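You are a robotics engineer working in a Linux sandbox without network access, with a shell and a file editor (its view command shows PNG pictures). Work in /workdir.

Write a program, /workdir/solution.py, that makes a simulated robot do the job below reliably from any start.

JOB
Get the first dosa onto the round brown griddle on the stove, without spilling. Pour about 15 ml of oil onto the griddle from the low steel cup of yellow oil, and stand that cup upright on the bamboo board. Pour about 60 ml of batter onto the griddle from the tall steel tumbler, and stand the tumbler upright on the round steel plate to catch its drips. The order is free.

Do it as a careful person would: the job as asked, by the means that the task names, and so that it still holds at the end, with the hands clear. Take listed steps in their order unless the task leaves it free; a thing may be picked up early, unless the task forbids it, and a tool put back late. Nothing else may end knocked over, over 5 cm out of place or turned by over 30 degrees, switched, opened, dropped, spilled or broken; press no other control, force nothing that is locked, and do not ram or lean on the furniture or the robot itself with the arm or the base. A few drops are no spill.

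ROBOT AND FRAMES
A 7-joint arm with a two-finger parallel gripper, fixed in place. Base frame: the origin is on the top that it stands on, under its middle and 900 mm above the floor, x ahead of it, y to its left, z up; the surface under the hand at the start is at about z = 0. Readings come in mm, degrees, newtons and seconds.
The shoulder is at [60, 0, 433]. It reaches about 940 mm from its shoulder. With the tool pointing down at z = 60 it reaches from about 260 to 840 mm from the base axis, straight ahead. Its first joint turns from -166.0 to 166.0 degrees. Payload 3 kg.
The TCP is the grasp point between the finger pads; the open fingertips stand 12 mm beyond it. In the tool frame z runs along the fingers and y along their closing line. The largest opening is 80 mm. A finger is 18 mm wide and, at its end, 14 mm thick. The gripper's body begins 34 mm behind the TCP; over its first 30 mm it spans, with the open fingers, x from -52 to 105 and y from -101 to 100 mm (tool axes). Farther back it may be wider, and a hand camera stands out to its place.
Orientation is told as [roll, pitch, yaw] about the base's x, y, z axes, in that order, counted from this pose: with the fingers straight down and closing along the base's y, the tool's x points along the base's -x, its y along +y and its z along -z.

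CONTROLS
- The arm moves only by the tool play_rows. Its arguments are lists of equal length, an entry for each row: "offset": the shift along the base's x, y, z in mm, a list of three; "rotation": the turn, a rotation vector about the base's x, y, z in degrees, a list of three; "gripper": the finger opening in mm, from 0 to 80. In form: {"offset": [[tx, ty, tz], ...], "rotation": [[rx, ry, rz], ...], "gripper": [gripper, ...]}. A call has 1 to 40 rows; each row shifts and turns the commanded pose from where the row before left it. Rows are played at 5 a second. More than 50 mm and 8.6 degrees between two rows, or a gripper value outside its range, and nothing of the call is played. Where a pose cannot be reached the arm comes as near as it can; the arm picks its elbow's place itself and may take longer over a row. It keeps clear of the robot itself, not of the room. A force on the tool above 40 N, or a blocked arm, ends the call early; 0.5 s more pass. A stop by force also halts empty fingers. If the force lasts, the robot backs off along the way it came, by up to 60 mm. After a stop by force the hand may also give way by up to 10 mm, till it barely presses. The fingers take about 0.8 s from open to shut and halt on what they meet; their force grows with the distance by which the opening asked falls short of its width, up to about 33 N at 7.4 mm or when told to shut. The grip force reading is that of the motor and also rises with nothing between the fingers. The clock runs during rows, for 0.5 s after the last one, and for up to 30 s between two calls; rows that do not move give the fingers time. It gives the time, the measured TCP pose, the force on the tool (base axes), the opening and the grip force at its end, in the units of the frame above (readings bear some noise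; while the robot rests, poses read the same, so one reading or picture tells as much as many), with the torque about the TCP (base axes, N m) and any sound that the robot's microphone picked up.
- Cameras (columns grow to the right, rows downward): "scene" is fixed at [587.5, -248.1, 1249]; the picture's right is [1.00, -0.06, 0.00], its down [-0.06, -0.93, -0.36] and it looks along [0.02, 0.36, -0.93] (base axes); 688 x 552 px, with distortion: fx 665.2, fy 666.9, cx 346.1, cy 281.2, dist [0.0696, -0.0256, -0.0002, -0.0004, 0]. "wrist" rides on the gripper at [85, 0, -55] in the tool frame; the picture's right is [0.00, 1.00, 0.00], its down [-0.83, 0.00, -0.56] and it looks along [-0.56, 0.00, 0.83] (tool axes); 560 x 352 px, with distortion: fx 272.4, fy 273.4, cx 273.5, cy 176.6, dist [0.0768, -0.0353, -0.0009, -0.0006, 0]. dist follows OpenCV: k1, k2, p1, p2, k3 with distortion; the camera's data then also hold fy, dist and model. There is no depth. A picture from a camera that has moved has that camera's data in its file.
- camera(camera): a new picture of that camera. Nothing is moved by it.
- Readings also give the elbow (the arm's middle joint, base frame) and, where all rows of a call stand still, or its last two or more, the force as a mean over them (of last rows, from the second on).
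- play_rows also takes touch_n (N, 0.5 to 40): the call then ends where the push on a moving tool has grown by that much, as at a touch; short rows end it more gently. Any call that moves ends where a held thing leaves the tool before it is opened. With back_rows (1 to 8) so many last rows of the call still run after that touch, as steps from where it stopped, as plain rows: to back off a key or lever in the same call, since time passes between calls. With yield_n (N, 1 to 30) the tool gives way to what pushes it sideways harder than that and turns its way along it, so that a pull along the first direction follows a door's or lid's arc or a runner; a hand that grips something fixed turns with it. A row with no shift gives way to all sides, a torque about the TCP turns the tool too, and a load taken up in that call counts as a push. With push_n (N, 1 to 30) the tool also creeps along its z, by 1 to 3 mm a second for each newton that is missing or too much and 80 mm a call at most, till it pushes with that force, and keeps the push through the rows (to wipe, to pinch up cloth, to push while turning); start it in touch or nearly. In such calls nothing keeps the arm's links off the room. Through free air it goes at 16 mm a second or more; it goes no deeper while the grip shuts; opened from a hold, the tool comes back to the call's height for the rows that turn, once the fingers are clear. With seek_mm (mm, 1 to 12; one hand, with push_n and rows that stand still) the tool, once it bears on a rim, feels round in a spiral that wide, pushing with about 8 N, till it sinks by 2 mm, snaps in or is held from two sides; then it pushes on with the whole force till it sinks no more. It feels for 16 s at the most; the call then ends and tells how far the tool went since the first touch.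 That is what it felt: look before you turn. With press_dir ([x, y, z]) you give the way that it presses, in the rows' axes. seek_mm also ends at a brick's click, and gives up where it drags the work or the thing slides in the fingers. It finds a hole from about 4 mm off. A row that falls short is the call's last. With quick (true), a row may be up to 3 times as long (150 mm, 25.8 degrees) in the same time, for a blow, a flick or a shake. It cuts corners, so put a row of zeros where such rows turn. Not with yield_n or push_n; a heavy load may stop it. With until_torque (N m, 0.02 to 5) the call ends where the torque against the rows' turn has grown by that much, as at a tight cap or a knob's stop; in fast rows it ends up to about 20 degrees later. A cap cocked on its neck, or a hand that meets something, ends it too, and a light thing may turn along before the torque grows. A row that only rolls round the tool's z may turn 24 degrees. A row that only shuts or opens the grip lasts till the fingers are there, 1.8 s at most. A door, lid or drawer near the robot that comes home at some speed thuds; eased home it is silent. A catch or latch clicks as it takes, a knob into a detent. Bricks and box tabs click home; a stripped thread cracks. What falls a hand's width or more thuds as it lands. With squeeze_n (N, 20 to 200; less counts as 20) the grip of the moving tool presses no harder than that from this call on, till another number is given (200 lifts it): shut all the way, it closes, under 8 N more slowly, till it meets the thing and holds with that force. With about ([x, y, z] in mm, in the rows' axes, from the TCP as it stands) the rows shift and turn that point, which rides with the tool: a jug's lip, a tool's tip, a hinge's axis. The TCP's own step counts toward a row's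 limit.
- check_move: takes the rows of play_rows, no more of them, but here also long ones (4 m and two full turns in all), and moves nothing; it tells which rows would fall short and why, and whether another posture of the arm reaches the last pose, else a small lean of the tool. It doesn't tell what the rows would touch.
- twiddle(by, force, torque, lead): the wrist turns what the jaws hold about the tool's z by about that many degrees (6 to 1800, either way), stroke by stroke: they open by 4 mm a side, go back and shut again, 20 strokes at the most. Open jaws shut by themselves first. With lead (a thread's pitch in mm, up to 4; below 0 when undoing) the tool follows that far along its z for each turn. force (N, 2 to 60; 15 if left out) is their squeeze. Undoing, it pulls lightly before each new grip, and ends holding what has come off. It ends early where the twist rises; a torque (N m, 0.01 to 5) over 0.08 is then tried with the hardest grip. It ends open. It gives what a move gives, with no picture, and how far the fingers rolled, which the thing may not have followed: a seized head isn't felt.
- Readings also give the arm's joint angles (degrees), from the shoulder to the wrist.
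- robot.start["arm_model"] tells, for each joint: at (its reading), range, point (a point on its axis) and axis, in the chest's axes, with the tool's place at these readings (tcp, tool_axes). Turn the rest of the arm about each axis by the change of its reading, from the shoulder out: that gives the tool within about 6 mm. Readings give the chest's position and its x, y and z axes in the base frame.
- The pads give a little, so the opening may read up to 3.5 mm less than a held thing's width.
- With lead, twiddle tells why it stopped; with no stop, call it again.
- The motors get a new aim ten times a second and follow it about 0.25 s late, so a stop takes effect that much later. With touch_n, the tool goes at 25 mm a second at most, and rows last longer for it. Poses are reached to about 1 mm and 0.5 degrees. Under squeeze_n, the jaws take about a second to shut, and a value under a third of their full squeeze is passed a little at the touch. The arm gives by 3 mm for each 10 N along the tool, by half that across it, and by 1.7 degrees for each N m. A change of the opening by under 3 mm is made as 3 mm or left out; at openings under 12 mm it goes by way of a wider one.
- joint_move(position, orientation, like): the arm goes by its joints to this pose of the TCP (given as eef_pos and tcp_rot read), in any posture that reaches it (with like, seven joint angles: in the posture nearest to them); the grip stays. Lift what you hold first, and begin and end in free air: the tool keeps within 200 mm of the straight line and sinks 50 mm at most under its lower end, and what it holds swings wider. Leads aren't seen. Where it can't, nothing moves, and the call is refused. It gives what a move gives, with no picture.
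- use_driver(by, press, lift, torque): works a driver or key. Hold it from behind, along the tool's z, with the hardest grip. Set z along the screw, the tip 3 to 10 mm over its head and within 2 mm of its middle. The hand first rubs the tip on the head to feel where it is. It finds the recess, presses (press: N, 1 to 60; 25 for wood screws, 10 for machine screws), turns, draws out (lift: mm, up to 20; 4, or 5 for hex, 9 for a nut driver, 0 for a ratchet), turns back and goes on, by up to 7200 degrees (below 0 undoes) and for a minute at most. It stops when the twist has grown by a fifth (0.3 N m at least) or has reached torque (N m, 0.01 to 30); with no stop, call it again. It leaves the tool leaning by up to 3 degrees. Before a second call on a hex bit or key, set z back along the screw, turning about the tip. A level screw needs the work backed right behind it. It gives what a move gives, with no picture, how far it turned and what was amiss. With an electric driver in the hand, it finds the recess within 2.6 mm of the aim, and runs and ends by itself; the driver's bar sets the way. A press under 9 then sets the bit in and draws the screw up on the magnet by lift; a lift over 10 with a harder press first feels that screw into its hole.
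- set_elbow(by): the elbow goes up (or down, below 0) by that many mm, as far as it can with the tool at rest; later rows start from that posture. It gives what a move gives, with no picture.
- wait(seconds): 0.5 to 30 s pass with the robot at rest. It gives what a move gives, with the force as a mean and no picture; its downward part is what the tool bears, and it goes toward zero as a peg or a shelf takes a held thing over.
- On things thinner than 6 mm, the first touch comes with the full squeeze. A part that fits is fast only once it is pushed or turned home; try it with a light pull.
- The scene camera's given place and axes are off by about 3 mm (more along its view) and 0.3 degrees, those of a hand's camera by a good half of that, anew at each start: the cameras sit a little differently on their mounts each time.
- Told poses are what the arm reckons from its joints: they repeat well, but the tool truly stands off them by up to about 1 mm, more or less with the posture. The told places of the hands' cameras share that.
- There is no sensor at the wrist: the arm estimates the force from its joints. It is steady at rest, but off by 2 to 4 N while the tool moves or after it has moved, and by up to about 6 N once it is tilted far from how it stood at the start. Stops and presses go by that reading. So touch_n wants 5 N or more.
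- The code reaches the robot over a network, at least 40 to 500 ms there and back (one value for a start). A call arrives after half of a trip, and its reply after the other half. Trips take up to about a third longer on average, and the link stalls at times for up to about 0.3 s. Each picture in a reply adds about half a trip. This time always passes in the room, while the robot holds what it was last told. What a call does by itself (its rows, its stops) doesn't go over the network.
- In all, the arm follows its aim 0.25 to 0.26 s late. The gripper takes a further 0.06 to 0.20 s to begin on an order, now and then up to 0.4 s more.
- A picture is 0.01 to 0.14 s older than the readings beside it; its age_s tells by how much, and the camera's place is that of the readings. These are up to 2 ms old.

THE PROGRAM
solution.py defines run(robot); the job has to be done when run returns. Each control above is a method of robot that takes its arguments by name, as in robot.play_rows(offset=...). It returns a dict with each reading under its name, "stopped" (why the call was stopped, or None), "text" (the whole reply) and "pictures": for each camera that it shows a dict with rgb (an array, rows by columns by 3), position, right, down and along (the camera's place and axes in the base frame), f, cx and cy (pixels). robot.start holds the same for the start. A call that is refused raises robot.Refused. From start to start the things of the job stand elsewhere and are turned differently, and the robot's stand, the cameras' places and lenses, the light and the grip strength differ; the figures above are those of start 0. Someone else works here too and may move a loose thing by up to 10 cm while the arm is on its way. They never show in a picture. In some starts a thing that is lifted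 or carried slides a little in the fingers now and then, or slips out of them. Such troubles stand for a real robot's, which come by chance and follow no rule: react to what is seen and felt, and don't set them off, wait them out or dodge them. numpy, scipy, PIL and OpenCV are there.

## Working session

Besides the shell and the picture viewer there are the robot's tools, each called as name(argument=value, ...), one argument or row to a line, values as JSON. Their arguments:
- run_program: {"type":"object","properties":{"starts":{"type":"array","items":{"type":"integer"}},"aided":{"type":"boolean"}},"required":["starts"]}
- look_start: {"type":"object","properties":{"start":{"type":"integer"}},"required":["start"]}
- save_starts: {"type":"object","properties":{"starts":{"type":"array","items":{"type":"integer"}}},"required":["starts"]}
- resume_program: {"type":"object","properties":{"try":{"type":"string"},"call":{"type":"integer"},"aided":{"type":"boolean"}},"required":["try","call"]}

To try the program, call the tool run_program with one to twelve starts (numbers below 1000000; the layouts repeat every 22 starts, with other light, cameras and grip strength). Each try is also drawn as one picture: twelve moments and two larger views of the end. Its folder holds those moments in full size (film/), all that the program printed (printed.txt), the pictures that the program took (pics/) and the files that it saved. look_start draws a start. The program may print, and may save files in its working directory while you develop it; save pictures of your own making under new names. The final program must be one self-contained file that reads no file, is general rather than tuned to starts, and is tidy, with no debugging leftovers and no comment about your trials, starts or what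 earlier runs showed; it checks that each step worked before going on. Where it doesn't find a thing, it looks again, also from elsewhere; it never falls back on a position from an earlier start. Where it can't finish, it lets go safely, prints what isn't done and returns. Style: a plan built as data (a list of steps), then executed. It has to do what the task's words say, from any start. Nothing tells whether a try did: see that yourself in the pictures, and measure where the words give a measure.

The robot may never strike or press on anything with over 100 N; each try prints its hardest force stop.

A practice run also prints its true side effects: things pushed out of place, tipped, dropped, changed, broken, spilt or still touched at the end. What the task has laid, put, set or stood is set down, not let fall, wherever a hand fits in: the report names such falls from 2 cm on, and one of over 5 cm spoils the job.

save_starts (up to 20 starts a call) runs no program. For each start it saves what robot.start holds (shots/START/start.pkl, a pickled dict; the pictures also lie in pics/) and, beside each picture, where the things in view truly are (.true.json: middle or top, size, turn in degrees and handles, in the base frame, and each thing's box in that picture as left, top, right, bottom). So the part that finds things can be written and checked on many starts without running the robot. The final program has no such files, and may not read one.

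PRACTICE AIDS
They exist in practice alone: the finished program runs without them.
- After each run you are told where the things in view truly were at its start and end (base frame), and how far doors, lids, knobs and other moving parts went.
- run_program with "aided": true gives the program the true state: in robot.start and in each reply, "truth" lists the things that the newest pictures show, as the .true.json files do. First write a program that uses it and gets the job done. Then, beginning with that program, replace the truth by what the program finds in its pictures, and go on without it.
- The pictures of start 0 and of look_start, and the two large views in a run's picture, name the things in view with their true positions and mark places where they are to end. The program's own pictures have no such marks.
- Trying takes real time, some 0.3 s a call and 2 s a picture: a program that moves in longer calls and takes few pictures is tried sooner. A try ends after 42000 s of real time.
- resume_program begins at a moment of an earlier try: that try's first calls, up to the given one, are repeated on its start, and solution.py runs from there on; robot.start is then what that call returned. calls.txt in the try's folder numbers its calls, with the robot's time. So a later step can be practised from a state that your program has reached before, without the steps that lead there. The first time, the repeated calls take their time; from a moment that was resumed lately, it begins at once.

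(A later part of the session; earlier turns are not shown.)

```bash
cd /workdir/dev; cat p3_vessel.py
```

```text
# ---------------------------------------------------------------- vessels

HEAD = 2.0      # how high a liquid stands over the lip as its flow dies down
PITCH = 0.2     # height of a row in an unrolled wall


@dataclass(frozen=True)
class Vessel:
    """The shape of a round vessel and the way to take it."""
    name: str
    height: float
    edges: tuple        # circles that show at the mouth: (radius, depth under the rim)
    foot: float         # radius at the bottom
    bore: tuple         # inside profile from the floor up: (height, radius)
    width: float        # the fingers' gap when they hold it
    depth: float        # how far under the rim they hold it
    dips: tuple         # steepness of the fingers, the preferred one first
    steepest: float     # the most that it is ever tipped
    line: object        # rates where its liquid meets the unrolled wall
    trust: float        # the weight of a level that is read, against what the tilt lets expect
    cling: float = 0.0  # ml by which what runs out falls short of what the level tells

    @property
    def radius(self):
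        return self.edges[0][0]

    def inner(self, z):
        return np.interp(z, *zip(*self.bore))

    def outline(self, rim):
        """Points round it, with its mouth at that rim."""
        ring = rim.centre + rim.spokes(16) * (self.radius + 1)
        return np.concatenate([ring, ring - rim.axis * self.height])

    def volume(self, level, tilt=0.0):
        """The ml under a surface that crosses the axis at that level."""
        z = np.linspace(self.bore[0][0], self.height, 1000)
        radius = self.inner(z)
        chord = np.clip((z - level) / (radius * max(np.tan(np.radians(tilt)), 1e-3)), -1, 1)
        area = radius ** 2 * (np.arccos(chord) - chord * np.sqrt(1 - chord ** 2))
        return float(area.sum() * (z[1] - z[0]) / 1000)

    def kept(self, tilt):
        """The ml that stay in at that tilt, when the flow has all but stopped."""
        angle = np.radians(tilt)
        brim = max(z - radius * np.tan(angle) for z, radius in self.bore[1:])
        return self.volume(brim + HEAD / np.cos(angle), tilt)

    def tilt_keeping(self, ml):
        tilts = np.arange(self.steepest, 0, -1.0)
        return float(np.interp(ml, [self.kept(tilt) for tilt in tilts], tilts))


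@dataclass(frozen=True)
class Rim:
    """Where a vessel is: the middle of its mouth and its axis."""
    centre: np.ndarray
    axis: np.ndarray = field(default_factory=UP.copy)

    def moved(self, rotation, pivot, shift):
        return Rim(pivot + shift + rotation @ (self.centre - pivot), rotation @ self.axis)

    def spokes(self, count):
        """Unit vectors round the axis."""
        first = unit(np.cross(self.axis, np.eye(3)[np.argmin(np.abs(self.axis))]))
        angle = np.linspace(0, 2 * np.pi, count, endpoint=False)[:, None]
        return np.cos(angle) * first + np.sin(angle) * np.cross(self.axis, first)

    @property
    def tilt(self):
        return float(np.degrees(np.arccos(np.clip(self.axis[2], -1, 1))))


def fit_rim(view, vessel, guess, pivot, freedoms):
    """Fits the mouth of a vessel, and its foot where that shows, to the edges in a picture.

    Each row of `freedoms` is a shift and a turn about `pivot` by which `guess` may
    well be off.  Returns the rim, and the length of outline that lies on edges over that of the mouth.
    """
    count, pitch = 240, 0.5
    across = np.arange(-30, 30.1, pitch)
    middle = len(across) // 2
    spokes = guess.spokes(count)
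    circles = [guess.centre - guess.axis * depth + spokes * radius
               for radius, depth in (*vessel.edges, (vessel.foot, vessel.height))]
    near_side = (spokes @ (view.eye - guess.centre) > vessel.foot / 2)[:, None]
    model = np.concatenate(circles) - pivot
    log = cv2.GaussianBlur(np.log(view.rgb + 25), (0, 0), 0.8)
    slopes = [cv2.Sobel(log, cv2.CV_32F, dx, 1 - dx) / 8 for dx in (1, 0)]
    rays = np.arange(len(model))
    random = np.random.default_rng(0)

    def outline(x):
        motion = x @ freedoms
        return view.project(pivot + motion[:3] + model @ turn(motion[3:]).T)

    def probe(x):
        """Edge strength across the outline, and how the outline moves with x."""
        pixels = outline(x)
        loops = pixels.reshape(-1, count, 2)
        tangent = unit(np.roll(loops, -1, 1) - np.roll(loops, 1, 1) + 1e-9).reshape(-1, 2)
        normal = tangent[:, ::-1] * [1, -1]
        strip = pixels[:, None] + across[None, :, None] * normal[:, None]
        (gx, seen), (gy, _) = (view.sample(strip, slope) for slope in slopes)
        mouth = filled(np.zeros_like(view.hidden), loops[0])
        seen[-count:] &= near_side & (view.sample(strip[-count:], mouth)[0] == 0)
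        on, off = (((gx * d[:, :1, None] + gy * d[:, 1:, None]) ** 2).sum(2) for d in (normal, tangent))
        moves = np.stack([((outline(x + 0.01 * e) - pixels) * normal).sum(1) * 100
                          for e in np.eye(len(x))], 1)
        return np.sqrt(on) * seen, (on - off) / (on + off + 0.03 ** 2) * seen, seen, moves

    x = np.zeros(len(freedoms))
    for width in (1.0, 0.4):
        _, aligned, _, moves = probe(x)
        mean, spread = np.zeros(len(x)), np.eye(len(x)) * width ** 2
        for blur in (5, 4, 3, 2, 1.5, 1) if width == 1 else (2, 1.5, 1, 1):
            tries = random.multivariate_normal(mean, spread, 2500)
            index = np.clip(np.round(tries @ moves[::2].T / pitch) + middle, 0, 2 * middle).astype(int)
            score = ndimage.gaussian_filter1d(aligned, blur, axis=1)[rays[::2], index].mean(1)
            best = tries[np.argsort(0.004 * ((x + tries) ** 2).sum(1) - score)[:50]]
            mean, spread = best.mean(0), 2 * np.cov(best.T) + 1e-5 * np.eye(len(x))
        x = x + mean
    for width in (1.5, 1.2, 1.0, 1.0, 1.0, 1.0):
        strength, aligned, seen, moves = probe(x)
        weight = (strength * np.maximum(aligned, 0)) ** 3 * np.exp(-0.5 * (across / width) ** 2)
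        offset = weight @ across / (weight.sum(1) + 1e-12)
        trust = np.maximum(aligned[:, middle], 0) ** 2 / (1 + (offset / 0.4) ** 2)
        normal = (moves * trust[:, None]).T
        x = x + np.linalg.solve(normal @ moves + 2 * np.eye(len(x)), normal @ offset - 2 * x)
    motion, visible = x @ freedoms, seen[:-count, middle]
    quality = aligned[:, middle].sum() / max(visible.sum(), 0.4 * len(visible))
    return guess.moved(turn(motion[3:]), pivot, motion[:3]), float(quality)


def standing_freedoms(level, height):
    return np.diag([level, level, height, 0.0, 0.0, 0.0])[:3]


def held_freedoms(axes, shifts, turns):
    """Shifts along and turns about the tool's axes."""
    return linalg.block_diag((axes * shifts).T, (axes * turns).T)


def fit_held(view, vessel, last, pose):
    """Fits a held vessel: as it last sat in the fingers, unless it clearly has slid or swung."""
    rim, quality = fit_rim(view, vessel, last, pose.position, held_freedoms(pose.axes, (0.7, 0.3, 0.7), (0.4, 0.7, 0.4)))
    needed = quality + 0.1
    for swing in (0, -12, 12, -24, 24):
        if abs(swing) > 20 and quality > 0.7:
            break
        other, better = fit_rim(view, vessel, last.moved(turn(swing * pose.axes[:, 1]), pose.position, 0),
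                                pose.position, held_freedoms(pose.axes, (4.0, 1.0, 4.0), (1.5, 6.0, 1.5)))
        if better > needed:
            rim, quality, needed = other, better, better + 0.03
    return rim, quality


def unroll_wall(view, vessel, rim, levels, count=360):
    """The inner wall where liquid of each of these levels would meet it, and where it is seen."""
    spokes = rim.spokes(count)
    z = levels[:, None] - vessel.inner(levels)[:, None] * spokes[:, 2] / rim.axis[2]
    points = rim.centre + (z - vessel.height)[..., None] * rim.axis + vessel.inner(z)[..., None] * spokes
    rgb, seen = view.sample(view.project(points))
    sight = view.eye - points
    radius, depth = vessel.edges[-1]
    mouth = rim.centre - rim.axis * depth
    crossing = points + sight * (((mouth - points) @ rim.axis) / (sight @ rim.axis))[..., None]
    facing = -(unit(sight) * spokes).sum(2)
    return rgb, seen & (np.linalg.norm(crossing - mouth, axis=2) < radius - 1) & (facing > 0.12)


def edge_below(values, seen, span):
    """On an unrolled wall, the mean under each level less the mean over it."""
    rows = round(span / PITCH)
    kernel = np.r_[np.ones(rows), 0, -np.ones(rows)] / rows
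    return (ndimage.correlate1d(values, kernel, axis=0, mode="nearest")
            * ndimage.minimum_filter1d(seen, len(kernel), axis=0, mode="nearest"))


def batter_line(log, seen):
    """A crisp and lasting step in brightness."""
    near, far = (edge_below(log.mean(2), seen, span) for span in (1.2, 4.0))
    return np.tanh(np.abs(near) / 0.2) * ramp(far * np.sign(near), 0, 0.3)


def oil_line(log, seen):
    """Grey steel that turns darker and greenish yellow."""
    tint = cv2.blur(2 * log[..., 1] - log[..., 0] - log[..., 2], (7, 3))
    high = slice(-round(9 / PITCH), None)
    dry = np.median(tint[high][seen[high]]) if seen[high].any() else np.inf
    oil = ramp(tint - dry, 0.03, 0.16)
    above = ndimage.correlate1d(oil, np.r_[np.zeros(20), np.ones(15) / 15], axis=0, mode="nearest")
    darker = np.tanh(-edge_below(log.mean(2), seen, 1.0) / 0.2)
    return (0.6 * edge_below(oil, seen, 1.5) * ramp(above, 1.0, 0.4)
            + 0.4 * darker * ramp(edge_below(oil, seen, 3.0), 0, 0.3))


def read_level(view, vessel, rim):
    """The level of the liquid in a vessel that is about upright, or None where no line shows."""
    levels, angles = np.arange(0, 0.75 * vessel.height, PITCH), np.arange(-85, 86)
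    rgb, seen = unroll_wall(view, vessel, rim, levels)
    seen = ndimage.minimum_filter1d(seen, 7, axis=1, mode="wrap")
    columns = (round(azimuth(seen.sum(0) @ bearing(np.arange(360.0)))) + angles) % 360
    rgb, seen = rgb[:, columns], seen[:, columns]
    if not seen.any():
        return None
    evidence, across = vessel.line(np.log(rgb + 8), seen), np.arange(len(angles))
    best, level = 0.35, None
    for slope, bend in itertools.product(np.linspace(-1, 1, 13), np.linspace(-1, 1, 7)):
        curve = 0.045 * slope * np.sin(np.radians(angles)) + 0.06 * bend * (1 - np.cos(np.radians(angles)))
        rows = np.arange(len(levels))[:, None] + np.round(curve * vessel.height / PITCH).astype(int)
        rows = np.clip(rows, 0, len(levels) - 1)
        shown = seen[rows, across]
        score = evidence[rows, across].sum(1) / np.maximum(shown.sum(1), 50) - 0.06 * slope ** 2 - 0.04 * bend ** 2
        line = np.argmax(score)
        if score[line] > best:
            best, level = score[line], float(levels[rows[line, shown[line]]].mean())
    return level


TUMBLER = Vessel("steel tumbler", 96.5, edges=((37.2, 0.0),), foot=28.5,
                 bore=((1.5, 27.7), (88.0, 32.5), (96.5, 36.5)),
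                 width=66.0, depth=16.0, dips=(66, 75), steepest=82.0, line=batter_line, trust=0.5, cling=6.0)
OIL_CUP = Vessel("oil cup", 41.7, edges=((41.7, 0.0), (36.6, 1.5)), foot=33.0,
                 bore=((1.5, 32.2), (40.2, 36.3), (41.7, 41.0)),
                 width=72.0, depth=14.0, dips=(75, 66, 83), steepest=58.0, line=oil_line, trust=1.0)
```

```bash
cd /workdir/dev; cat p4_arm.py
```

```text
# ---------------------------------------------------------------- arm

def box(xs, ys, zs):
    return np.array([(x, y, z) for x in xs for y in ys for z in zs], float)


# Points on the hand's body, its side box and its camera, in the tool frame.
HAND = np.concatenate([box((-24, 24), np.linspace(-101, 101, 9), (-34, -105)),
                       box((-55,), (-13, 13), (-44, -80)),
                       box((96,), (-13, 13), (-48,)), box((109,), (-13, 13), (-67,))])
TOOL_AT_REST = np.diag([-1.0, 1.0, -1.0])


def fingers(gap):
    """The convex parts of both fingers in the tool frame."""
    parts = [box((-10, 10), (0, 14), (-5, 13)),
             np.concatenate([box((-10, 10), (7, 14), (-4,)), box((-10, 10), (11, 26), (-20,))]),
             box((-11, 11), (10, 26), (-20, -34))]
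    return [(part + [0, gap / 2, 0]) * [1, side, 1] for part in parts for side in (-1, 1)]


@dataclass(frozen=True)
class Pose:
    """The tool: its grasp point, and its axes as columns."""
    position: np.ndarray
    axes: np.ndarray

    @property
    def heading(self):
        """The level direction in which the hand's camera stands out."""
        return azimuth(self.axes[:, 1]) + 90

    def raised(self, by):
        return Pose(self.position + by * UP, self.axes)

    def back(self, by):
        return Pose(self.position - by * bearing(self.heading), self.axes)

    def at(self, z):
        return Pose(at_height(self.position, z), self.axes)

    def place(self, points):
        return self.position + points @ self.axes.T

    def outward(self, rim):
        return Rim(self.place(rim.centre), self.axes @ rim.axis)

    def inward(self, rim):
        return Rim((rim.centre - self.position) @ self.axes, rim.axis @ self.axes)


@dataclass(frozen=True)
class Block:
    """An obstacle: a rounded rectangle that stands up to the height of `top`."""
    top: np.ndarray
    radius: float
    half: tuple = (0.0, 0.0)
    heading: float = 0.0

    def beside(self, points):
        """The level distance of each point from it."""
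        local = (points - self.top) @ turn(self.heading * UP)
        return np.maximum(np.linalg.norm(np.maximum(np.abs(local[..., :2]) - self.half, 0), axis=-1) - self.radius, 0)

    def distance(self, points):
        return float(np.hypot(self.beside(points), np.maximum(points[:, 2] - self.top[2], 0)).min())


class Kinematics:
    """The arm as a chain of turning axes."""

    def __init__(self, start):
        model = start["arm_model"]
        chest, origin = np.array(start["chest axes"]).T, np.array(start["chest position"])
        self.rest = np.array(model["at"])
        self.low, self.high = np.array(model["range"], float).T
        self.low[3] = max(self.low[3], 34.0)    # below this the elbow is stretched out
        self.points = np.array(model["point"]) @ chest.T + origin
        self.axes = unit(np.array(model["axis"]) @ chest.T)
        self.tool = Pose(chest @ model["tcp"] + origin,
                         Rotation.from_matrix(chest @ np.array(model["tool_axes"]).T).as_matrix())

    def forward(self, joints):
        """The tool's pose, and a point and the axis of each joint."""
        rotation, shift, points, axes = np.eye(3), np.zeros(3), [], []
        for point, axis, step in zip(self.points, self.axes, turn(self.axes * (joints - self.rest)[:, None])):
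            points.append(rotation @ point + shift)
            axes.append(rotation @ axis)
            rotation, shift = rotation @ step, points[-1] - rotation @ step @ point
        tool = Pose(rotation @ self.tool.position + shift, rotation @ self.tool.axes)
        return tool, np.array(points), np.array(axes)

    def solve(self, pose, joints):
        """Joint angles near the given ones that reach the pose, and their least margin to a limit."""
        middle, half = (self.low + self.high) / 2, (self.high - self.low) / 2
        for count in range(40):
            tool, points, axes = self.forward(joints)
            error = np.r_[pose.position - tool.position,
                          200 * np.radians(turn_vector(pose.axes @ tool.axes.T))]
            if count >= 8 and np.abs(error).max() < 1:
                return joints, float((half - np.abs(joints - middle)).min())
            jacobian = np.r_[np.cross(axes, tool.position - points).T, 200 * axes.T]
            inverse = jacobian.T @ np.linalg.inv(jacobian @ jacobian.T + 25 * np.eye(6))
            relax = -0.1 * ((joints - middle) / half) ** 7 - 0.2 * np.radians(joints[2]) * np.eye(7)[2]
            step = inverse @ error + (count < 20) * (relax - inverse @ jacobian @ relax)
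            step *= min(1, 0.3 / (np.abs(step).max() + 1e-9))
            joints = np.clip(joints + np.degrees(step), self.low, self.high)
        return joints, 0.0

    def margin(self, poses, joints):
        """The least margin to a joint's limit while going through these poses."""
        least = np.inf
        for pose in poses:
            joints, margin = self.solve(pose, joints)
            least = min(least, margin)
            if least <= 0:
                break
        return least


class Arm:
    """Smooth moves, the grip and the cameras."""

    def __init__(self, robot):
        self.robot = robot
        self.state = robot.start
        self.kinematics = Kinematics(robot.start)
        self.opening = float(np.clip(round(self.gap), 0, 80))
        self.eye_shift = np.zeros(3)    # how far the wrist camera sits off its told place, in tool axes

    @property
    def pose(self):
        axes = Rotation.from_euler("xyz", self.state["tcp_rot"], degrees=True).as_matrix() @ TOOL_AT_REST
        return Pose(np.array(self.state["eef_pos"], float), axes)

    @property
    def joints(self):
        return np.array(self.state["joint angles"], float)

    @property
    def gap(self):
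        return self.state["finger_gap"]

    def play(self, poses, **options):
        """Plays a row for each pose.  Returns whether the rows were stopped."""
        pairs = list(zip([self.pose, *poses], poses))
        self.state = self.robot.play_rows(offset=[(b.position - a.position).tolist() for a, b in pairs],
                                          rotation=[turn_vector(b.axes @ a.axes.T).tolist() for a, b in pairs],
                                          gripper=[self.opening] * len(pairs), **options)
        return bool(self.state["stopped"])

    def sweep(self, path, length):
        """Follows path(0) to path(1), by 1 / length a row at most, starting and stopping gently."""
        legs = int(length // 24) + 1
        count = int(np.ceil(length / legs * np.pi / 2)) + 2
        shares = (1 - np.cos(np.linspace(0, np.pi, count + 1)[1:])) / 2
        for leg in range(legs):
            poses = [path((leg + share) / legs) for share in shares]
            if self.play(poses):
                raise Trouble(f"the arm was stopped: {self.state['stopped']}")
            if (np.linalg.norm(self.pose.position - poses[-1].position) > 8
                    or np.linalg.norm(turn_vector(self.pose.axes @ poses[-1].axes.T)) > 3):
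                raise Trouble("the arm fell short of its aim")

    def way(self, goal, twist=0.0, bow=0.0, stride=30.0):
        """A path to the goal and its length in rows.

        It turns about the vertical the way round that is nearest to `twist`, and bows toward the base by `bow`.
        """
        start = self.pose
        twist += (goal.heading - start.heading - twist + 180) % 360 - 180
        rest = turn_vector(turn(-twist * UP) @ goal.axes @ start.axes.T)
        shift = goal.position - start.position
        inward = -bow * bearing(azimuth(start.position + shift / 2))

        def path(share):
            return Pose(start.position + share * shift + np.sin(np.pi * share) * inward,
                        turn(share * twist * UP) @ turn(share * rest) @ start.axes)
        return path, max((np.linalg.norm(shift) + 2 * abs(bow)) / stride, (abs(twist) + np.linalg.norm(rest)) / 7.5)

    def glide(self, goal, stride=30.0):
        path, length = self.way(goal, stride=stride)
        if length > 0.12:
            self.sweep(path, length)

    def travel(self, goal, twist, stride=30.0):
        """A long move, bowed where the straight way would take the joints near their limits."""
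        def merit(bow):
            path, _ = self.way(goal, twist, bow)
            margin = self.kinematics.margin([path(share) for share in np.linspace(0.1, 0.9, 9)], self.joints)
            return min(margin, 20) - abs(bow) / 40
        self.sweep(*self.way(goal, twist, max((0, 80, 160, 240, -80), key=merit), stride))

    def feel(self, goals, stride, force):
        """Goes through the goals in short rows until it touches something.  Returns whether it did."""
        poses = [self.pose]
        for goal in goals:
            count = int(np.linalg.norm(goal.position - poses[-1].position) // stride) + 1
            poses += [Pose(point, goal.axes) for point in np.linspace(poses[-1].position, goal.position, count + 1)[1:]]
            poses.append(goal)
        return self.play(poses[1:], touch_n=force)

    def grip(self, opening):
        self.opening = float(opening)
        self.play([self.pose] * 3)

    def rest(self, seconds):
        self.state = self.robot.wait(seconds=seconds)

    def look(self, camera):
        view = View(self.robot.camera(camera=camera)["pictures"][camera])
        if camera == "wrist":
            view.eye += self.pose.axes @ self.eye_shift
        return view

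    def parts(self):
        """The corners of each convex part of the fingers, and of the rest of the arm."""
        pose = self.pose
        chain = [np.zeros(3), *self.kinematics.forward(self.joints)[1], pose.place(-150 * UP)]
        ball = np.concatenate([80 * np.eye(3), -80 * np.eye(3), box(*[(-48, 48)] * 3)])
        return ([pose.place(part) for part in fingers(self.gap)],
                [pose.place(HAND), *(np.concatenate([near + ball, far + ball]) for near, far in zip(chain, chain[1:]))])

    def choose(self, routes, obstacles, load=(), wrist=None):
        """Picks the route and the heading with most room for the hand and the joints.

        A route gives the poses to be reached for a heading.  Earlier routes are preferred, and so is a last
        joint near `wrist` (else near where it is).  Returns the route's number, the heading and the turn to it.
        """
        here, best, choice = self.pose, -np.inf, None
        wrist = self.joints[6] if wrist is None else wrist
        low, high = self.kinematics.low[6], self.kinematics.high[6]
        body = np.concatenate([HAND, *load, *fingers(self.gap)])
        for number, route in enumerate(routes):
            for twist in sorted(range(-360, 361, 5), key=lambda twist: abs(self.joints[6] - twist - wrist)):
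                poses = route(here.heading + twist)
                swing = (azimuth(poses[0].position) - azimuth(here.position) + 180) % 360 - 180
                joints = self.joints + [swing, 0, 0, 0, 0, 0, swing - twist]
                room = min(block.distance(pose.place(body)) for pose in poses for block in obstacles)
                score = 2 * min(room / 30, 1) - abs(joints[6] - wrist) / 400 - 0.3 * number
                if room < 5 or score + 1 <= best or not low - 40 < joints[6] < high + 40:
                    continue
                margin = min(self.kinematics.margin(poses, joints), 25)
                if margin >= 3 and score + margin / 25 > best:
                    best, choice = score + margin / 25, (number, here.heading + twist, twist)
                    self.last_choice = (room, margin)  # dev
        if choice is None:
            raise Trouble("no way of the hand is clear and within reach")
        return choice
```

```bash
cd /workdir/dev; cat p5_job.py; cat d_log.py d3.py
```

```text
# ---------------------------------------------------------------- the job

@dataclass(frozen=True)
class Thing:
    """Something that is looked for."""
    name: str
    score: object       # rates each point of a top view
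    level: float        # the height at which it shows
    needed: float       # the least score that counts
    radius: float
    top: float
    floor: float = 0.0  # the height of a vessel's foot on it
    slack: float = 0.0  # how far from its best place a vessel may stand


GRIDDLE = Thing("griddle", griddle_score, level=140.0, needed=0.7, radius=142.0, top=143.0)
PLATE = Thing("steel plate", plate_score, level=20.0, needed=0.6, radius=124.0, top=22.0, floor=4.0, slack=45.0)
BOARD = Thing("bamboo board", board_score, level=18.0, needed=0.65, radius=140.0, top=18.0, floor=18.0, slack=120.0)
THINGS = {TUMBLER: Thing(TUMBLER.name, tumbler_score, level=96.5, needed=0.45, radius=38.0, top=98.0),
          OIL_CUP: Thing(OIL_CUP.name, oil_cup_score, level=25.0, needed=0.4, radius=42.0, top=45.0)}

TRAVEL = 285.0          # height of the grasp point on the way
REACH = 882.0           # the farthest that it aims from the base before it has looked from near
OPEN = 80.0             # the widest opening
BACK = 33.0             # how far behind a vessel's middle the fingers pass its rim
POURING_WRIST = -80.0   # angle of the last joint from which the hand can tip far
DRAIN = 4.0             # seconds for which a tilt is held


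def grip_pose(vessel, centre, heading, dip):
    """The pose that has the pads on both sides of the vessel, just under its flared rim."""
    ahead, right = bearing(heading), bearing(heading - 90)
    axes = turn(right * (90 - dip)) @ np.stack([ahead, right, -UP], 1)
    return Pose(centre - vessel.depth * UP - 4 * np.cos(np.radians(dip)) * ahead, axes)


@dataclass
class Hold:
    """A vessel in the fingers."""
    vessel: Vessel
    rim: Rim                # in the tool frame, as last seen
    taken: Rim              # the same, when it was taken
    origin: np.ndarray      # where its foot stood
    heading: float = None   # the way in which it is being tipped

    @property
    def slid(self):
        return (np.linalg.norm(self.rim.centre - self.taken.centre) > 8
                or self.rim.axis @ self.taken.axis < np.cos(np.radians(10)))

    def _axes(self, heading, tilt):
        """The tool's axes for that tilt toward the heading, and the lip in the tool frame."""
        left = unit(np.cross(self.rim.axis, [1.0, 0.0, 0.0]))
        own = np.stack([np.cross(left, self.rim.axis), left, self.rim.axis])
        return (turn(heading * UP) @ turn([0.0, tilt, 0.0]) @ own,
                self.rim.centre + own[0] * self.vessel.radius)

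    def standing(self, foot, heading):
        axes, _ = self._axes(heading, 0.0)
        return Pose(foot + self.vessel.height * UP - axes @ self.rim.centre, axes)

    def pouring(self, griddle, heading, tilt):
        """The lip over the griddle, as low as the vessel and the hand allow.

        To save reach, the lip stays a little short of the middle and the hand swivels toward the base as it tips.
        """
        heading += 0.35 * tilt * np.sin(np.radians(heading - azimuth(griddle)))
        axes, lip = self._axes(heading, tilt)
        lowest = ((np.concatenate([HAND, self.vessel.outline(self.rim)]) - lip) @ axes[2]).min()
        point = griddle - 30 * bearing(azimuth(griddle)) - 12 * bearing(heading)
        return Pose(at_height(point, GRIDDLE.top + 14 + max(-lowest, 16)) - axes @ lip, axes)


@dataclass
class Content:
    """What is known of the liquid in a vessel."""
    vessel: Vessel
    full: float = 0.0       # ml before it was first tipped
    tilt: float = 0.0       # the most that it has been tipped
    readings: list = field(default_factory=list)    # ml, as read since it was last tipped

    @property
    def poured(self):
        if not self.tilt:
            return 0.0
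        expected = self.vessel.kept(self.tilt)
        surplus = np.median(self.readings) - expected if self.readings else 0.0
        return self.full - self.vessel.cling - expected - float(np.clip(self.vessel.trust * surplus, -6, 6))

    def tilt_to_pour(self, ml):
        """The tilt at which that much more runs out."""
        if not self.tilt:
            self.full = float(np.median(self.readings))
            return self.vessel.tilt_keeping(self.full - self.vessel.cling - ml)
        return self.vessel.tilt_keeping(self.vessel.kept(self.tilt) - ml)


class Cook:
    """The steps of the job.  Each goes on from whatever state the last one has left."""

    def __init__(self, robot):
        self.arm = Arm(robot)
        self.places = {}        # where each thing was last seen
        self.stove = []
        self.hold = None
        self.contents = {vessel: Content(vessel) for vessel in THINGS}

    def note(self, *words): pass  # dev
    # -- looking

    def obstacles(self):
        column = Block(400 * UP, 130.0)
        return [column, *self.stove,
                *(Block(at_height(place, thing.top), thing.radius) for thing, place in self.places.items())]

    def floors(self, place):
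        """The heights at which a vessel may stand there, the likeliest first."""
        on = {thing: thing in self.places and apart(self.places[thing], place) < thing.radius - 30
              for thing in (PLATE, BOARD)}
        return (PLATE.floor,) if on[PLATE] else (BOARD.floor, 0.0) if on[BOARD] else (0.0, BOARD.floor)

    def view(self, camera):
        """A new picture, with the robot and its load masked."""
        view, (near, far) = self.arm.look(camera), self.arm.parts()
        load = [self.hold.vessel.outline(self.arm.pose.outward(self.hold.rim))] if self.hold else []
        for part in near + load + (far if camera == "scene" else []):
            view.hide(part)
        return view

    def spot(self, thing, view, near=None):
        """Where the picture shows the thing, within reach and, if given, near that point; or None."""
        centre, half = (np.array([450.0, 0.0]), 750) if near is None else (near, 180 + thing.radius)
        top = TopView(view, view.granite(), at_height(centre, thing.level), half, 3 if near is None else 2)
        x, y = top.points[..., 0], top.points[..., 1]
        score, needed = thing.score(top), thing.needed
        allowed = (np.hypot(x, y) > 200) & (np.hypot(x, y) < 1020) & (x > 0) & (np.abs(y) < 2.2 * x + 100)
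        if near is not None:
            away = np.hypot(x - near[0], y - near[1])
            score, needed, allowed = score - away / 2000, 0.75 * needed, allowed & (away < 150)
        if self.stove and thing is not GRIDDLE:
            allowed &= self.stove[0].beside(top.points) > 0
        best = np.unravel_index(np.argmax(np.where(allowed, score, -1)), score.shape)
        self.note("spot", thing.name, round(score[best], 2), np.round(top.points[best]))  # dev
        return top.points[best].copy() if allowed[best] and score[best] >= needed else None

    def lookouts(self):
        """Pictures from where the arm is, then from a row of places over the counter."""
        yield self.view("scene")
        yield self.view("wrist")
        for angle in (25, -10, -45, 55):
            self.rise()
            here = self.arm.pose
            swing = angle - azimuth(here.position)
            self.arm.travel(Pose(at_height(600 * bearing(angle), 420), turn(swing * UP) @ here.axes), swing)
            yield self.view("scene")
            yield self.view("wrist")

    def find(self, thing):
        """Looks round until the thing is seen.  Returns the picture that shows it."""
        for view in self.lookouts():
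            point = self.spot(thing, view)
            if point is not None:
                self.places[thing] = point
                return view
        raise Trouble(f"the {thing.name} was not found")

    def gripping(self, vessel):
        return abs(self.arm.gap - vessel.width) < 9

    def watch(self):
        """Sees how the vessel sits in the fingers now and, if it is upright, how much is in it."""
        hold, vessel = self.hold, self.hold.vessel
        if not self.gripping(vessel):
            raise Trouble(f"the {vessel.name} has left the fingers")
        view, pose = self.arm.look("wrist"), self.arm.pose
        rim, quality = fit_held(view, vessel, pose.outward(hold.rim), pose)
        if quality < 0.5:
            raise Trouble(f"the {vessel.name} is not made out in the fingers")
        hold.rim = pose.inward(rim)
        level = read_level(view, vessel, rim) if rim.tilt < 12 else None
        if level is not None:
            self.contents[vessel].readings.append(vessel.volume(level))
        self.note("held", self.arm.gap, hold.rim.centre, np.degrees(hold.rim.axis[:2]), f"q {quality:.2f} tilt {rim.tilt:.1f}", level and f"level {level:.1f} ml {vessel.volume(level):.1f}")  # dev
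        return rim

    # -- moving

    def rise(self):
        self.arm.glide(self.arm.pose.at(max(self.arm.pose.position[2], TRAVEL)), stride=20)

    def go_over(self, place, routes, obstacles, wrist=None):
        """Travels to over a place, with the heading that suits one of the routes best.

        A route gives the poses that have to be reached for a place and a heading.  Returns route and heading.
        """
        def from_above(route):
            return lambda heading: [(poses := route(place, heading))[0].at(TRAVEL), *poses]
        load = [self.hold.vessel.outline(self.hold.rim)] if self.hold else []
        number, heading, twist = self.arm.choose([from_above(route) for route in routes], obstacles, load, wrist)
        self.note("go", number, round(heading), twist, np.array(self.arm.last_choice))  # dev
        self.arm.travel(routes[number](place, heading)[0].at(TRAVEL), twist, 30 if self.hold else 45)
        return routes[number], heading

    def hover(self, thing, routes, wrist=None):
        """Goes over the thing until the hand's camera shows that it is still there."""
        for _ in range(5):
            self.rise()
            if self.hold:
                self.watch()
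            if thing not in self.places:
                self.find(thing)
            place = self.places.pop(thing)
            place[:2] *= min(1.0, REACH / np.hypot(*place[:2]))
            route, heading = self.go_over(place, routes, self.obstacles(), wrist)
            seen = self.spot(thing, self.view("wrist"), place)
            if seen is not None:
                self.places[thing] = seen
                if apart(seen, place) < max(30, thing.slack / 2):
                    return route, heading
        raise Trouble(f"the {thing.name} is not seen from near")

    def tip(self, heading, tilt, pace):
        """Tips the vessel over the griddle, from its present tilt, by `pace` degrees a row at most."""
        rim = self.arm.pose.outward(self.hold.rim)
        start = rim.tilt * np.sign(rim.axis @ bearing(heading))

        def path(share):
            return self.hold.pouring(self.places[GRIDDLE], heading, start + share * (tilt - start))
        self.hold.heading = heading
        self.arm.glide(path(0), stride=15)
        self.arm.sweep(path, abs(tilt - start) / pace)
        self.hold.heading = heading if tilt else None

    # -- taking and leaving

    def approach(self, vessel):
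        """Brings the open fingers just over the vessel.  Returns its rim and the pose that grips it."""
        arm, thing = self.arm, THINGS[vessel]

        def way_in(dip, place, heading):
            grip = grip_pose(vessel, at_height(place, self.floors(place)[0] + vessel.height), heading, dip)
            return [grip.back(BACK), grip]
        for _ in range(4):
            self.rise()
            arm.opening = OPEN
            route, heading = self.hover(thing, [partial(way_in, dip) for dip in vessel.dips], POURING_WRIST)
            floors = self.floors(self.places[thing])
            floor = floors[0]
            for _ in range(3):
                aim = at_height(self.places[thing], floor + vessel.height)
                arm.glide(route(aim, heading)[1].back(10).at(aim[2] + 35))
                view = arm.look("wrist")
                rim, quality = fit_rim(view, vessel, Rim(aim), aim, standing_freedoms(5, 5))
                self.note("rim", rim.centre, round(quality, 2))  # dev
                floor = min(floors, key=lambda floor: abs(floor + vessel.height - rim.centre[2]))
                error = floor + vessel.height - rim.centre[2]
                if quality < 0.45 or abs(error) > 12:
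                    break
                centre = self.places[thing] = rim.centre + view.axes[2] * error / view.axes[2, 2]
                if np.linalg.norm(centre - aim) < 5:
                    return Rim(centre), route(centre, heading)[1].at(centre[2] - vessel.depth)
        raise Trouble(f"the {vessel.name} is not made out from near")

    def take(self, vessel):
        """Slides the fingers round the vessel, grips and lifts it, unless it is in the fingers already."""
        if self.hold:
            return
        arm = self.arm
        rim, grip = self.approach(vessel)
        arm.glide(grip.back(BACK).raised(vessel.depth + 20))
        if arm.feel([grip.back(BACK), grip], 5, 8):
            raise Trouble(f"the fingers met something on their way round the {vessel.name}")
        arm.grip(0)
        pose, expected = arm.pose, grip.inward(rim)
        seen, quality = fit_rim(arm.look("wrist"), vessel, pose.outward(expected), pose.position,
                                held_freedoms(pose.axes, (4.0, 3.0, 4.0), (1.0, 1.0, 1.0)))
        error = expected.centre - pose.inward(seen).centre
        self.note("pinch", arm.gap, pose.position - grip.position, error, f"q {quality:.2f} tilt {seen.tilt:.1f}")  # dev
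        if not self.gripping(vessel) or quality < 0.45 or np.linalg.norm(error) > 10:
            raise Trouble(f"the fingers did not get hold of the {vessel.name}")
        arm.eye_shift += error
        taken = Rim(expected.centre, pose.inward(seen).axis)
        self.hold = Hold(vessel, taken, taken, rim.centre - vessel.height * UP)
        del self.places[THINGS[vessel]]
        self.watch()
        arm.glide(pose.raised(15), stride=6)
        self.watch()

    def set_down(self, foot, heading):
        """Lowers the vessel until it is felt to stand, lets go and rises.  Returns its rim."""
        arm, vessel = self.arm, self.hold.vessel
        down = self.hold.standing(foot, heading)
        arm.glide(down.raised(10), stride=12)
        for _ in range(4):
            touched = arm.feel([down.raised(-10)], 1.5, 6)
            self.note("down", touched, arm.pose.position - down.position, arm.state["force"])  # dev
            if not touched or arm.pose.position[2] - down.position[2] < 4:
                break
        if not touched or abs(arm.pose.position[2] - down.position[2]) > 6 or not self.gripping(vessel):
            raise Trouble(f"the {vessel.name} did not come to stand at the height of its place")
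        arm.grip(OPEN)
        self.hold = None
        self.places[THINGS[vessel]] = foot
        arm.glide(arm.pose.back(BACK), stride=8)
        arm.glide(arm.pose.raised(vessel.depth + 35), stride=12)
        expected = Rim(foot + vessel.height * UP)
        rim, quality = fit_rim(arm.look("wrist"), vessel, expected, foot, standing_freedoms(4, 2))
        self.note("stood", rim.centre - expected.centre, round(quality, 2))  # dev
        self.rise()
        if quality < 0.45 or abs(rim.centre[2] - expected.centre[2]) > 6:
            raise Trouble(f"the {vessel.name} is not seen standing upright")
        return rim

    def recover(self):
        """After trouble: takes stock of what is in the fingers, rights it and rises."""
        arm = self.arm
        arm.rest(0.5)
        if self.hold:
            rim = arm.pose.outward(self.hold.rim)
            if not self.gripping(self.hold.vessel):
                self.places[THINGS[self.hold.vessel]] = rim.centre
                self.hold = None
            elif self.hold.heading is not None:
                self.tip(self.hold.heading, 0, pace=4)
        elif arm.gap > 40:
            arm.grip(OPEN)
        self.rise()

    def let_go(self):
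        """Stands what is still held where it was taken from."""
        if self.hold:
            foot = self.hold.origin
            self.rise()
            _, heading = self.go_over(foot, [lambda place, heading: [self.hold.standing(place, heading)]],
                                      self.obstacles())
            self.set_down(foot, heading)

    # -- steps

    def survey(self):
        """Finds the griddle, the stove under it and its handle, and whatever else is in sight."""
        view = self.find(GRIDDLE)
        griddle, granite = self.places[GRIDDLE], view.granite()
        top = TopView(view, granite, at_height(griddle, 95), 540, 3)
        steel = sum(np.sign(170 - abs(aside)) * top.rays(top.smooth, np.arange(-120, 470, 10), aside)
                    for aside in (-195, -145, 145, 195))
        along = float(np.argmax(steel.mean(1)))
        top = TopView(view, granite, at_height(griddle, 165), 330, 3)
        left, bar, right = (top.rays(np.log(top.light), np.arange(180, 310, 5), aside) for aside in (28, 0, -28))
        handle = float(np.argmax(ramp(np.minimum(left, right) - bar, 0, 0.4).mean(1)))
        middle = griddle + 170 * bearing(along)
        self.note("stove", along, handle)  # dev
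        self.stove = [Block(at_height(middle, 97), 5.0, (302, 166), along),
                      *(Block(at_height(middle + knob * bearing(along), 80), 5.0, (20, 186), along)
                        for knob in (-110, 110)),
                      Block(at_height(griddle + 255 * bearing(handle), 185), 18.0, (70, 0), handle)]
        for thing in (PLATE, BOARD, *THINGS.values()):
            point = self.spot(thing, view)
            if point is not None:
                self.places[thing] = point

    def gauge(self, heading):
        """Reads the level over the griddle, from several poses if need be."""
        content = self.contents[self.hold.vessel]
        for tilt, lift in ((0, 0), (6, 30), (-6, 30), (0, 60)):
            self.arm.glide(self.hold.pouring(self.places[GRIDDLE], heading, tilt).raised(lift), stride=15)
            self.arm.rest(1.5)
            self.watch()
            if len(content.readings) >= 2:
                return
        if not content.readings:
            raise Trouble(f"the level in the {content.vessel.name} does not show")

    def pour(self, vessel, wanted, rest):
        """Pours most of the amount, measures what has run out, and makes up the rest.

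        A vessel that has slid in the fingers is not tipped but stood on `rest`, to be taken anew.
        """
        content = self.contents[vessel]
        self.take(vessel)

        def route(place, heading):
            return [self.hold.pouring(place, heading, tilt) for tilt in (0, 15, 45, vessel.steepest)]
        _, heading = self.hover(GRIDDLE, [route])
        for _ in range(5):
            self.gauge(heading)
            missing = wanted - content.poured
            self.note("POURED", vessel.name, f"{content.poured:.1f} full {content.full:.1f} tilt {content.tilt:.1f} kept {vessel.kept(content.tilt):.1f}", np.array(content.readings))  # dev
            if missing < 0.08 * wanted:
                return
            if self.hold.slid:
                self.stand(vessel, rest)
                raise Trouble(f"the {vessel.name} slid in the fingers")
            tilt = content.tilt_to_pour(missing if content.tilt else 0.7 * missing)
            self.tip(heading, tilt - 15, pace=4)
            self.watch()
            before, content.tilt, content.readings = content.tilt, max(content.tilt, tilt), []
            self.tip(heading, tilt, pace=1.5)
            self.arm.rest(DRAIN)
            seen = self.watch().tilt
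            content.tilt = max(before, float(np.clip(tilt, seen - 1.5, seen + 1.5)))
            self.tip(heading, 0, pace=4)
        raise Trouble(f"only about {content.poured:.0f} ml ran out")

    def stand(self, vessel, thing):
        """Stands the vessel on the thing and checks that it is there."""
        self.take(vessel)

        def route(place, heading):
            return [self.hold.standing(at_height(place, thing.floor), heading)]
        _, heading = self.hover(thing, [route])
        place = self.places[thing]
        self.watch()
        self.arm.glide(route(place, heading)[0].raised(50), stride=20)
        seen = self.spot(thing, self.view("wrist"), place)
        if seen is not None and apart(seen, place) > 0.7 * thing.slack:
            raise Trouble(f"the {thing.name} is no longer where it was")
        self.watch()
        rim = self.set_down(at_height(place, thing.floor), heading)
        for camera in ("wrist", "scene"):
            view = self.view(camera)
            view.hide(vessel.outline(rim))
            seen = self.spot(thing, view, place)
            if seen is not None and apart(seen, rim.centre) < thing.slack:
                return
        raise Trouble(f"the {vessel.name} is not seen well on the {thing.name}")


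# ---------------------------------------------------------------- the plan

PLAN = [
    ("find the griddle", Cook.survey, ()),
    ("pour 60 ml of batter onto the griddle", Cook.pour, (TUMBLER, 60.0, PLATE)),
    ("stand the tumbler on the steel plate", Cook.stand, (TUMBLER, PLATE)),
    ("pour 15 ml of oil onto the griddle", Cook.pour, (OIL_CUP, 15.0, BOARD)),
    ("stand the oil cup on the bamboo board", Cook.stand, (OIL_CUP, BOARD)),
]
ATTEMPTS = 5


def succeeds(robot, action, *arguments):
    try:
        action(*arguments)
    except (Trouble, robot.Refused) as trouble:
        print(f"Trouble: {trouble}")
        return False
    return True


def execute(robot, cook, plan):
    for number, (_, step, arguments) in enumerate(plan):
        for _ in range(ATTEMPTS):
            if succeeds(robot, step, cook, *arguments):
                break
            succeeds(robot, cook.recover)
        else:
            succeeds(robot, cook.let_go)
            print("Not done:", "; ".join(words for words, _, _ in plan[number:]))
            return
    print("Done.")


def run(robot):
    execute(robot, Cook(robot), PLAN)


# ---- dev
import pickle, traceback, time
np.set_printoptions(precision=2, suppress=True, linewidth=200)
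class Spy:
    def __init__(s, robot):
        s._r = robot; s.start = robot.start; s.Refused = robot.Refused; s.last = robot.start; s.log = []; s.tag = ''; s.cook = None; s.n = 0; s.moves=[]
    def __getattr__(s, name):
        def call(**kw):
            r = getattr(s._r, name)(**kw); s.n += 1
            if name == 'camera':
                h = s.cook and s.cook.hold
                s.log.append(dict(tag=s.tag, cam=kw['camera'], pic=r['pictures'][kw['camera']], truth=r.get('truth'), n=s.n,
                                  by=[f.name for f in traceback.extract_stack()[-6:-1]],
                                  eye=s.cook.arm.eye_shift.copy(), hold=h and (h.vessel.name, h.rim.centre, h.rim.axis),
                                  read={k: v for k, v in s.last.items() if k not in ('pictures', 'truth', 'text', 'arm_model')}))
            elif 'eef_pos' in r:
                s.last = r; s.moves.append((s.n, r['t'], r['eef_pos'], r['tcp_rot'], r['joint angles'], r['finger_gap'], r['force'], r['stopped'], time.time()))
            return r
        return call
def dev_run(robot, cls, work):
    spy = Spy(robot); cook = cls(spy); spy.cook = cook; cook.spy = spy
    out = open('notes.txt', 'w')
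    def note(*w):
        if w[0] in ('held', 'pinch') and spy.log[-1]['truth']:
            p = cook.arm.pose; t = [x for x in spy.log[-1]['truth'] if 'centre' in x and x['name'] in ('oil cup', 'steel tumbler') and np.linalg.norm(x['centre'] - p.position) < 110]
            if t: w += ('TRUE', t[0]['tilt'], np.round((t[0]['centre'] - p.position) @ p.axes))
        print(f'[{spy.n} p{len(spy.log)-1} t{spy.last["t"]:.0f}]', *w, file=out, flush=True)
    cook.note = note
    import builtins
    globals()['print'] = lambda *w, **k: (builtins.print(*w, **k), k or builtins.print('>>', *w, file=out, flush=True))
    try: work(cook)
    except Exception as e: traceback.print_exc(file=out); print('EXC', repr(e))
    finally:
        pickle.dump(spy.log, open('log.pkl', 'wb')); pickle.dump(spy.moves, open('moves.pkl', 'wb'))
        q = np.array([m[4] for m in spy.moves]); note('q min', q.min(0), 'max', q.max(0))
def work(c):
    execute(c.spy, c, PLAN)
    print(*(f'{k.poured:.1f}/{k.full:.0f}' for k in c.contents.values()))
def run(robot): dev_run(robot, Cook, work)
```

```bash
cd /workdir/dev; ./mk.sh p1_head.py p2_view.py p3_vessel.py p4_arm.py p5_job.py d_log.py d3.py; cd ..; python -c "import solution"; cat dev/sm.py; ls
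```

```text
import re,sys,glob
for d in sorted(glob.glob('/workdir/runs/'+sys.argv[1])):
    out=d.split('/')[-1]+': '; last=None
    for l in open(d+'/notes.txt'):
        w=l.split('] ',1)[-1].strip()
        if w.startswith('pinch'): out+='\n  GRIP '+' '.join(w.split()[1:2])+' '+re.search(r'q \S+',w).group(0)+' :'; last=None
        elif w.startswith('held'):
            m=re.search(r'held (\S+) \[(.*?)\] \[(.*?)\] q (\S+) tilt (\S+)',w); c=list(map(float,m[2].split())); a=float(m[3].split()[0]); t=re.search(r'TRUE (\d+)',w); z=re.search(r'level (\S+)',w)
            if last is None or abs(a-last[0])>1.2 or max(abs(x-y) for x,y in zip(c,last[1]))>1.2: out+=f' <{m[1]} {c[0]:.0f},{c[2]:.0f} a{a:.1f}>'; last=(a,c)
            out+=f' {float(m[5]):.0f}'+(f'/{t[1]}' if t and abs(int(t[1])-float(m[5]))>1.2 else '')+(f'q{m[4]}' if float(m[4])<.65 else '')+(f'L{z[1]}' if z else '')
        elif l.startswith('>>'): out+='\n  '+l.strip()[:150]+'\n   '
        elif w.startswith('POURED'): out+=' {'+re.search(r'(\S+) full',w)[1]+'}'
        elif w.startswith('stood'): out+=' '+' '.join(w.split())
        elif w.startswith('down'): out+=' dn'+re.search(r'\[(.*?)\]',w)[1].split()[2]
    print(out)
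dev
pics
runs
shots
solution.py
start0
viz
```

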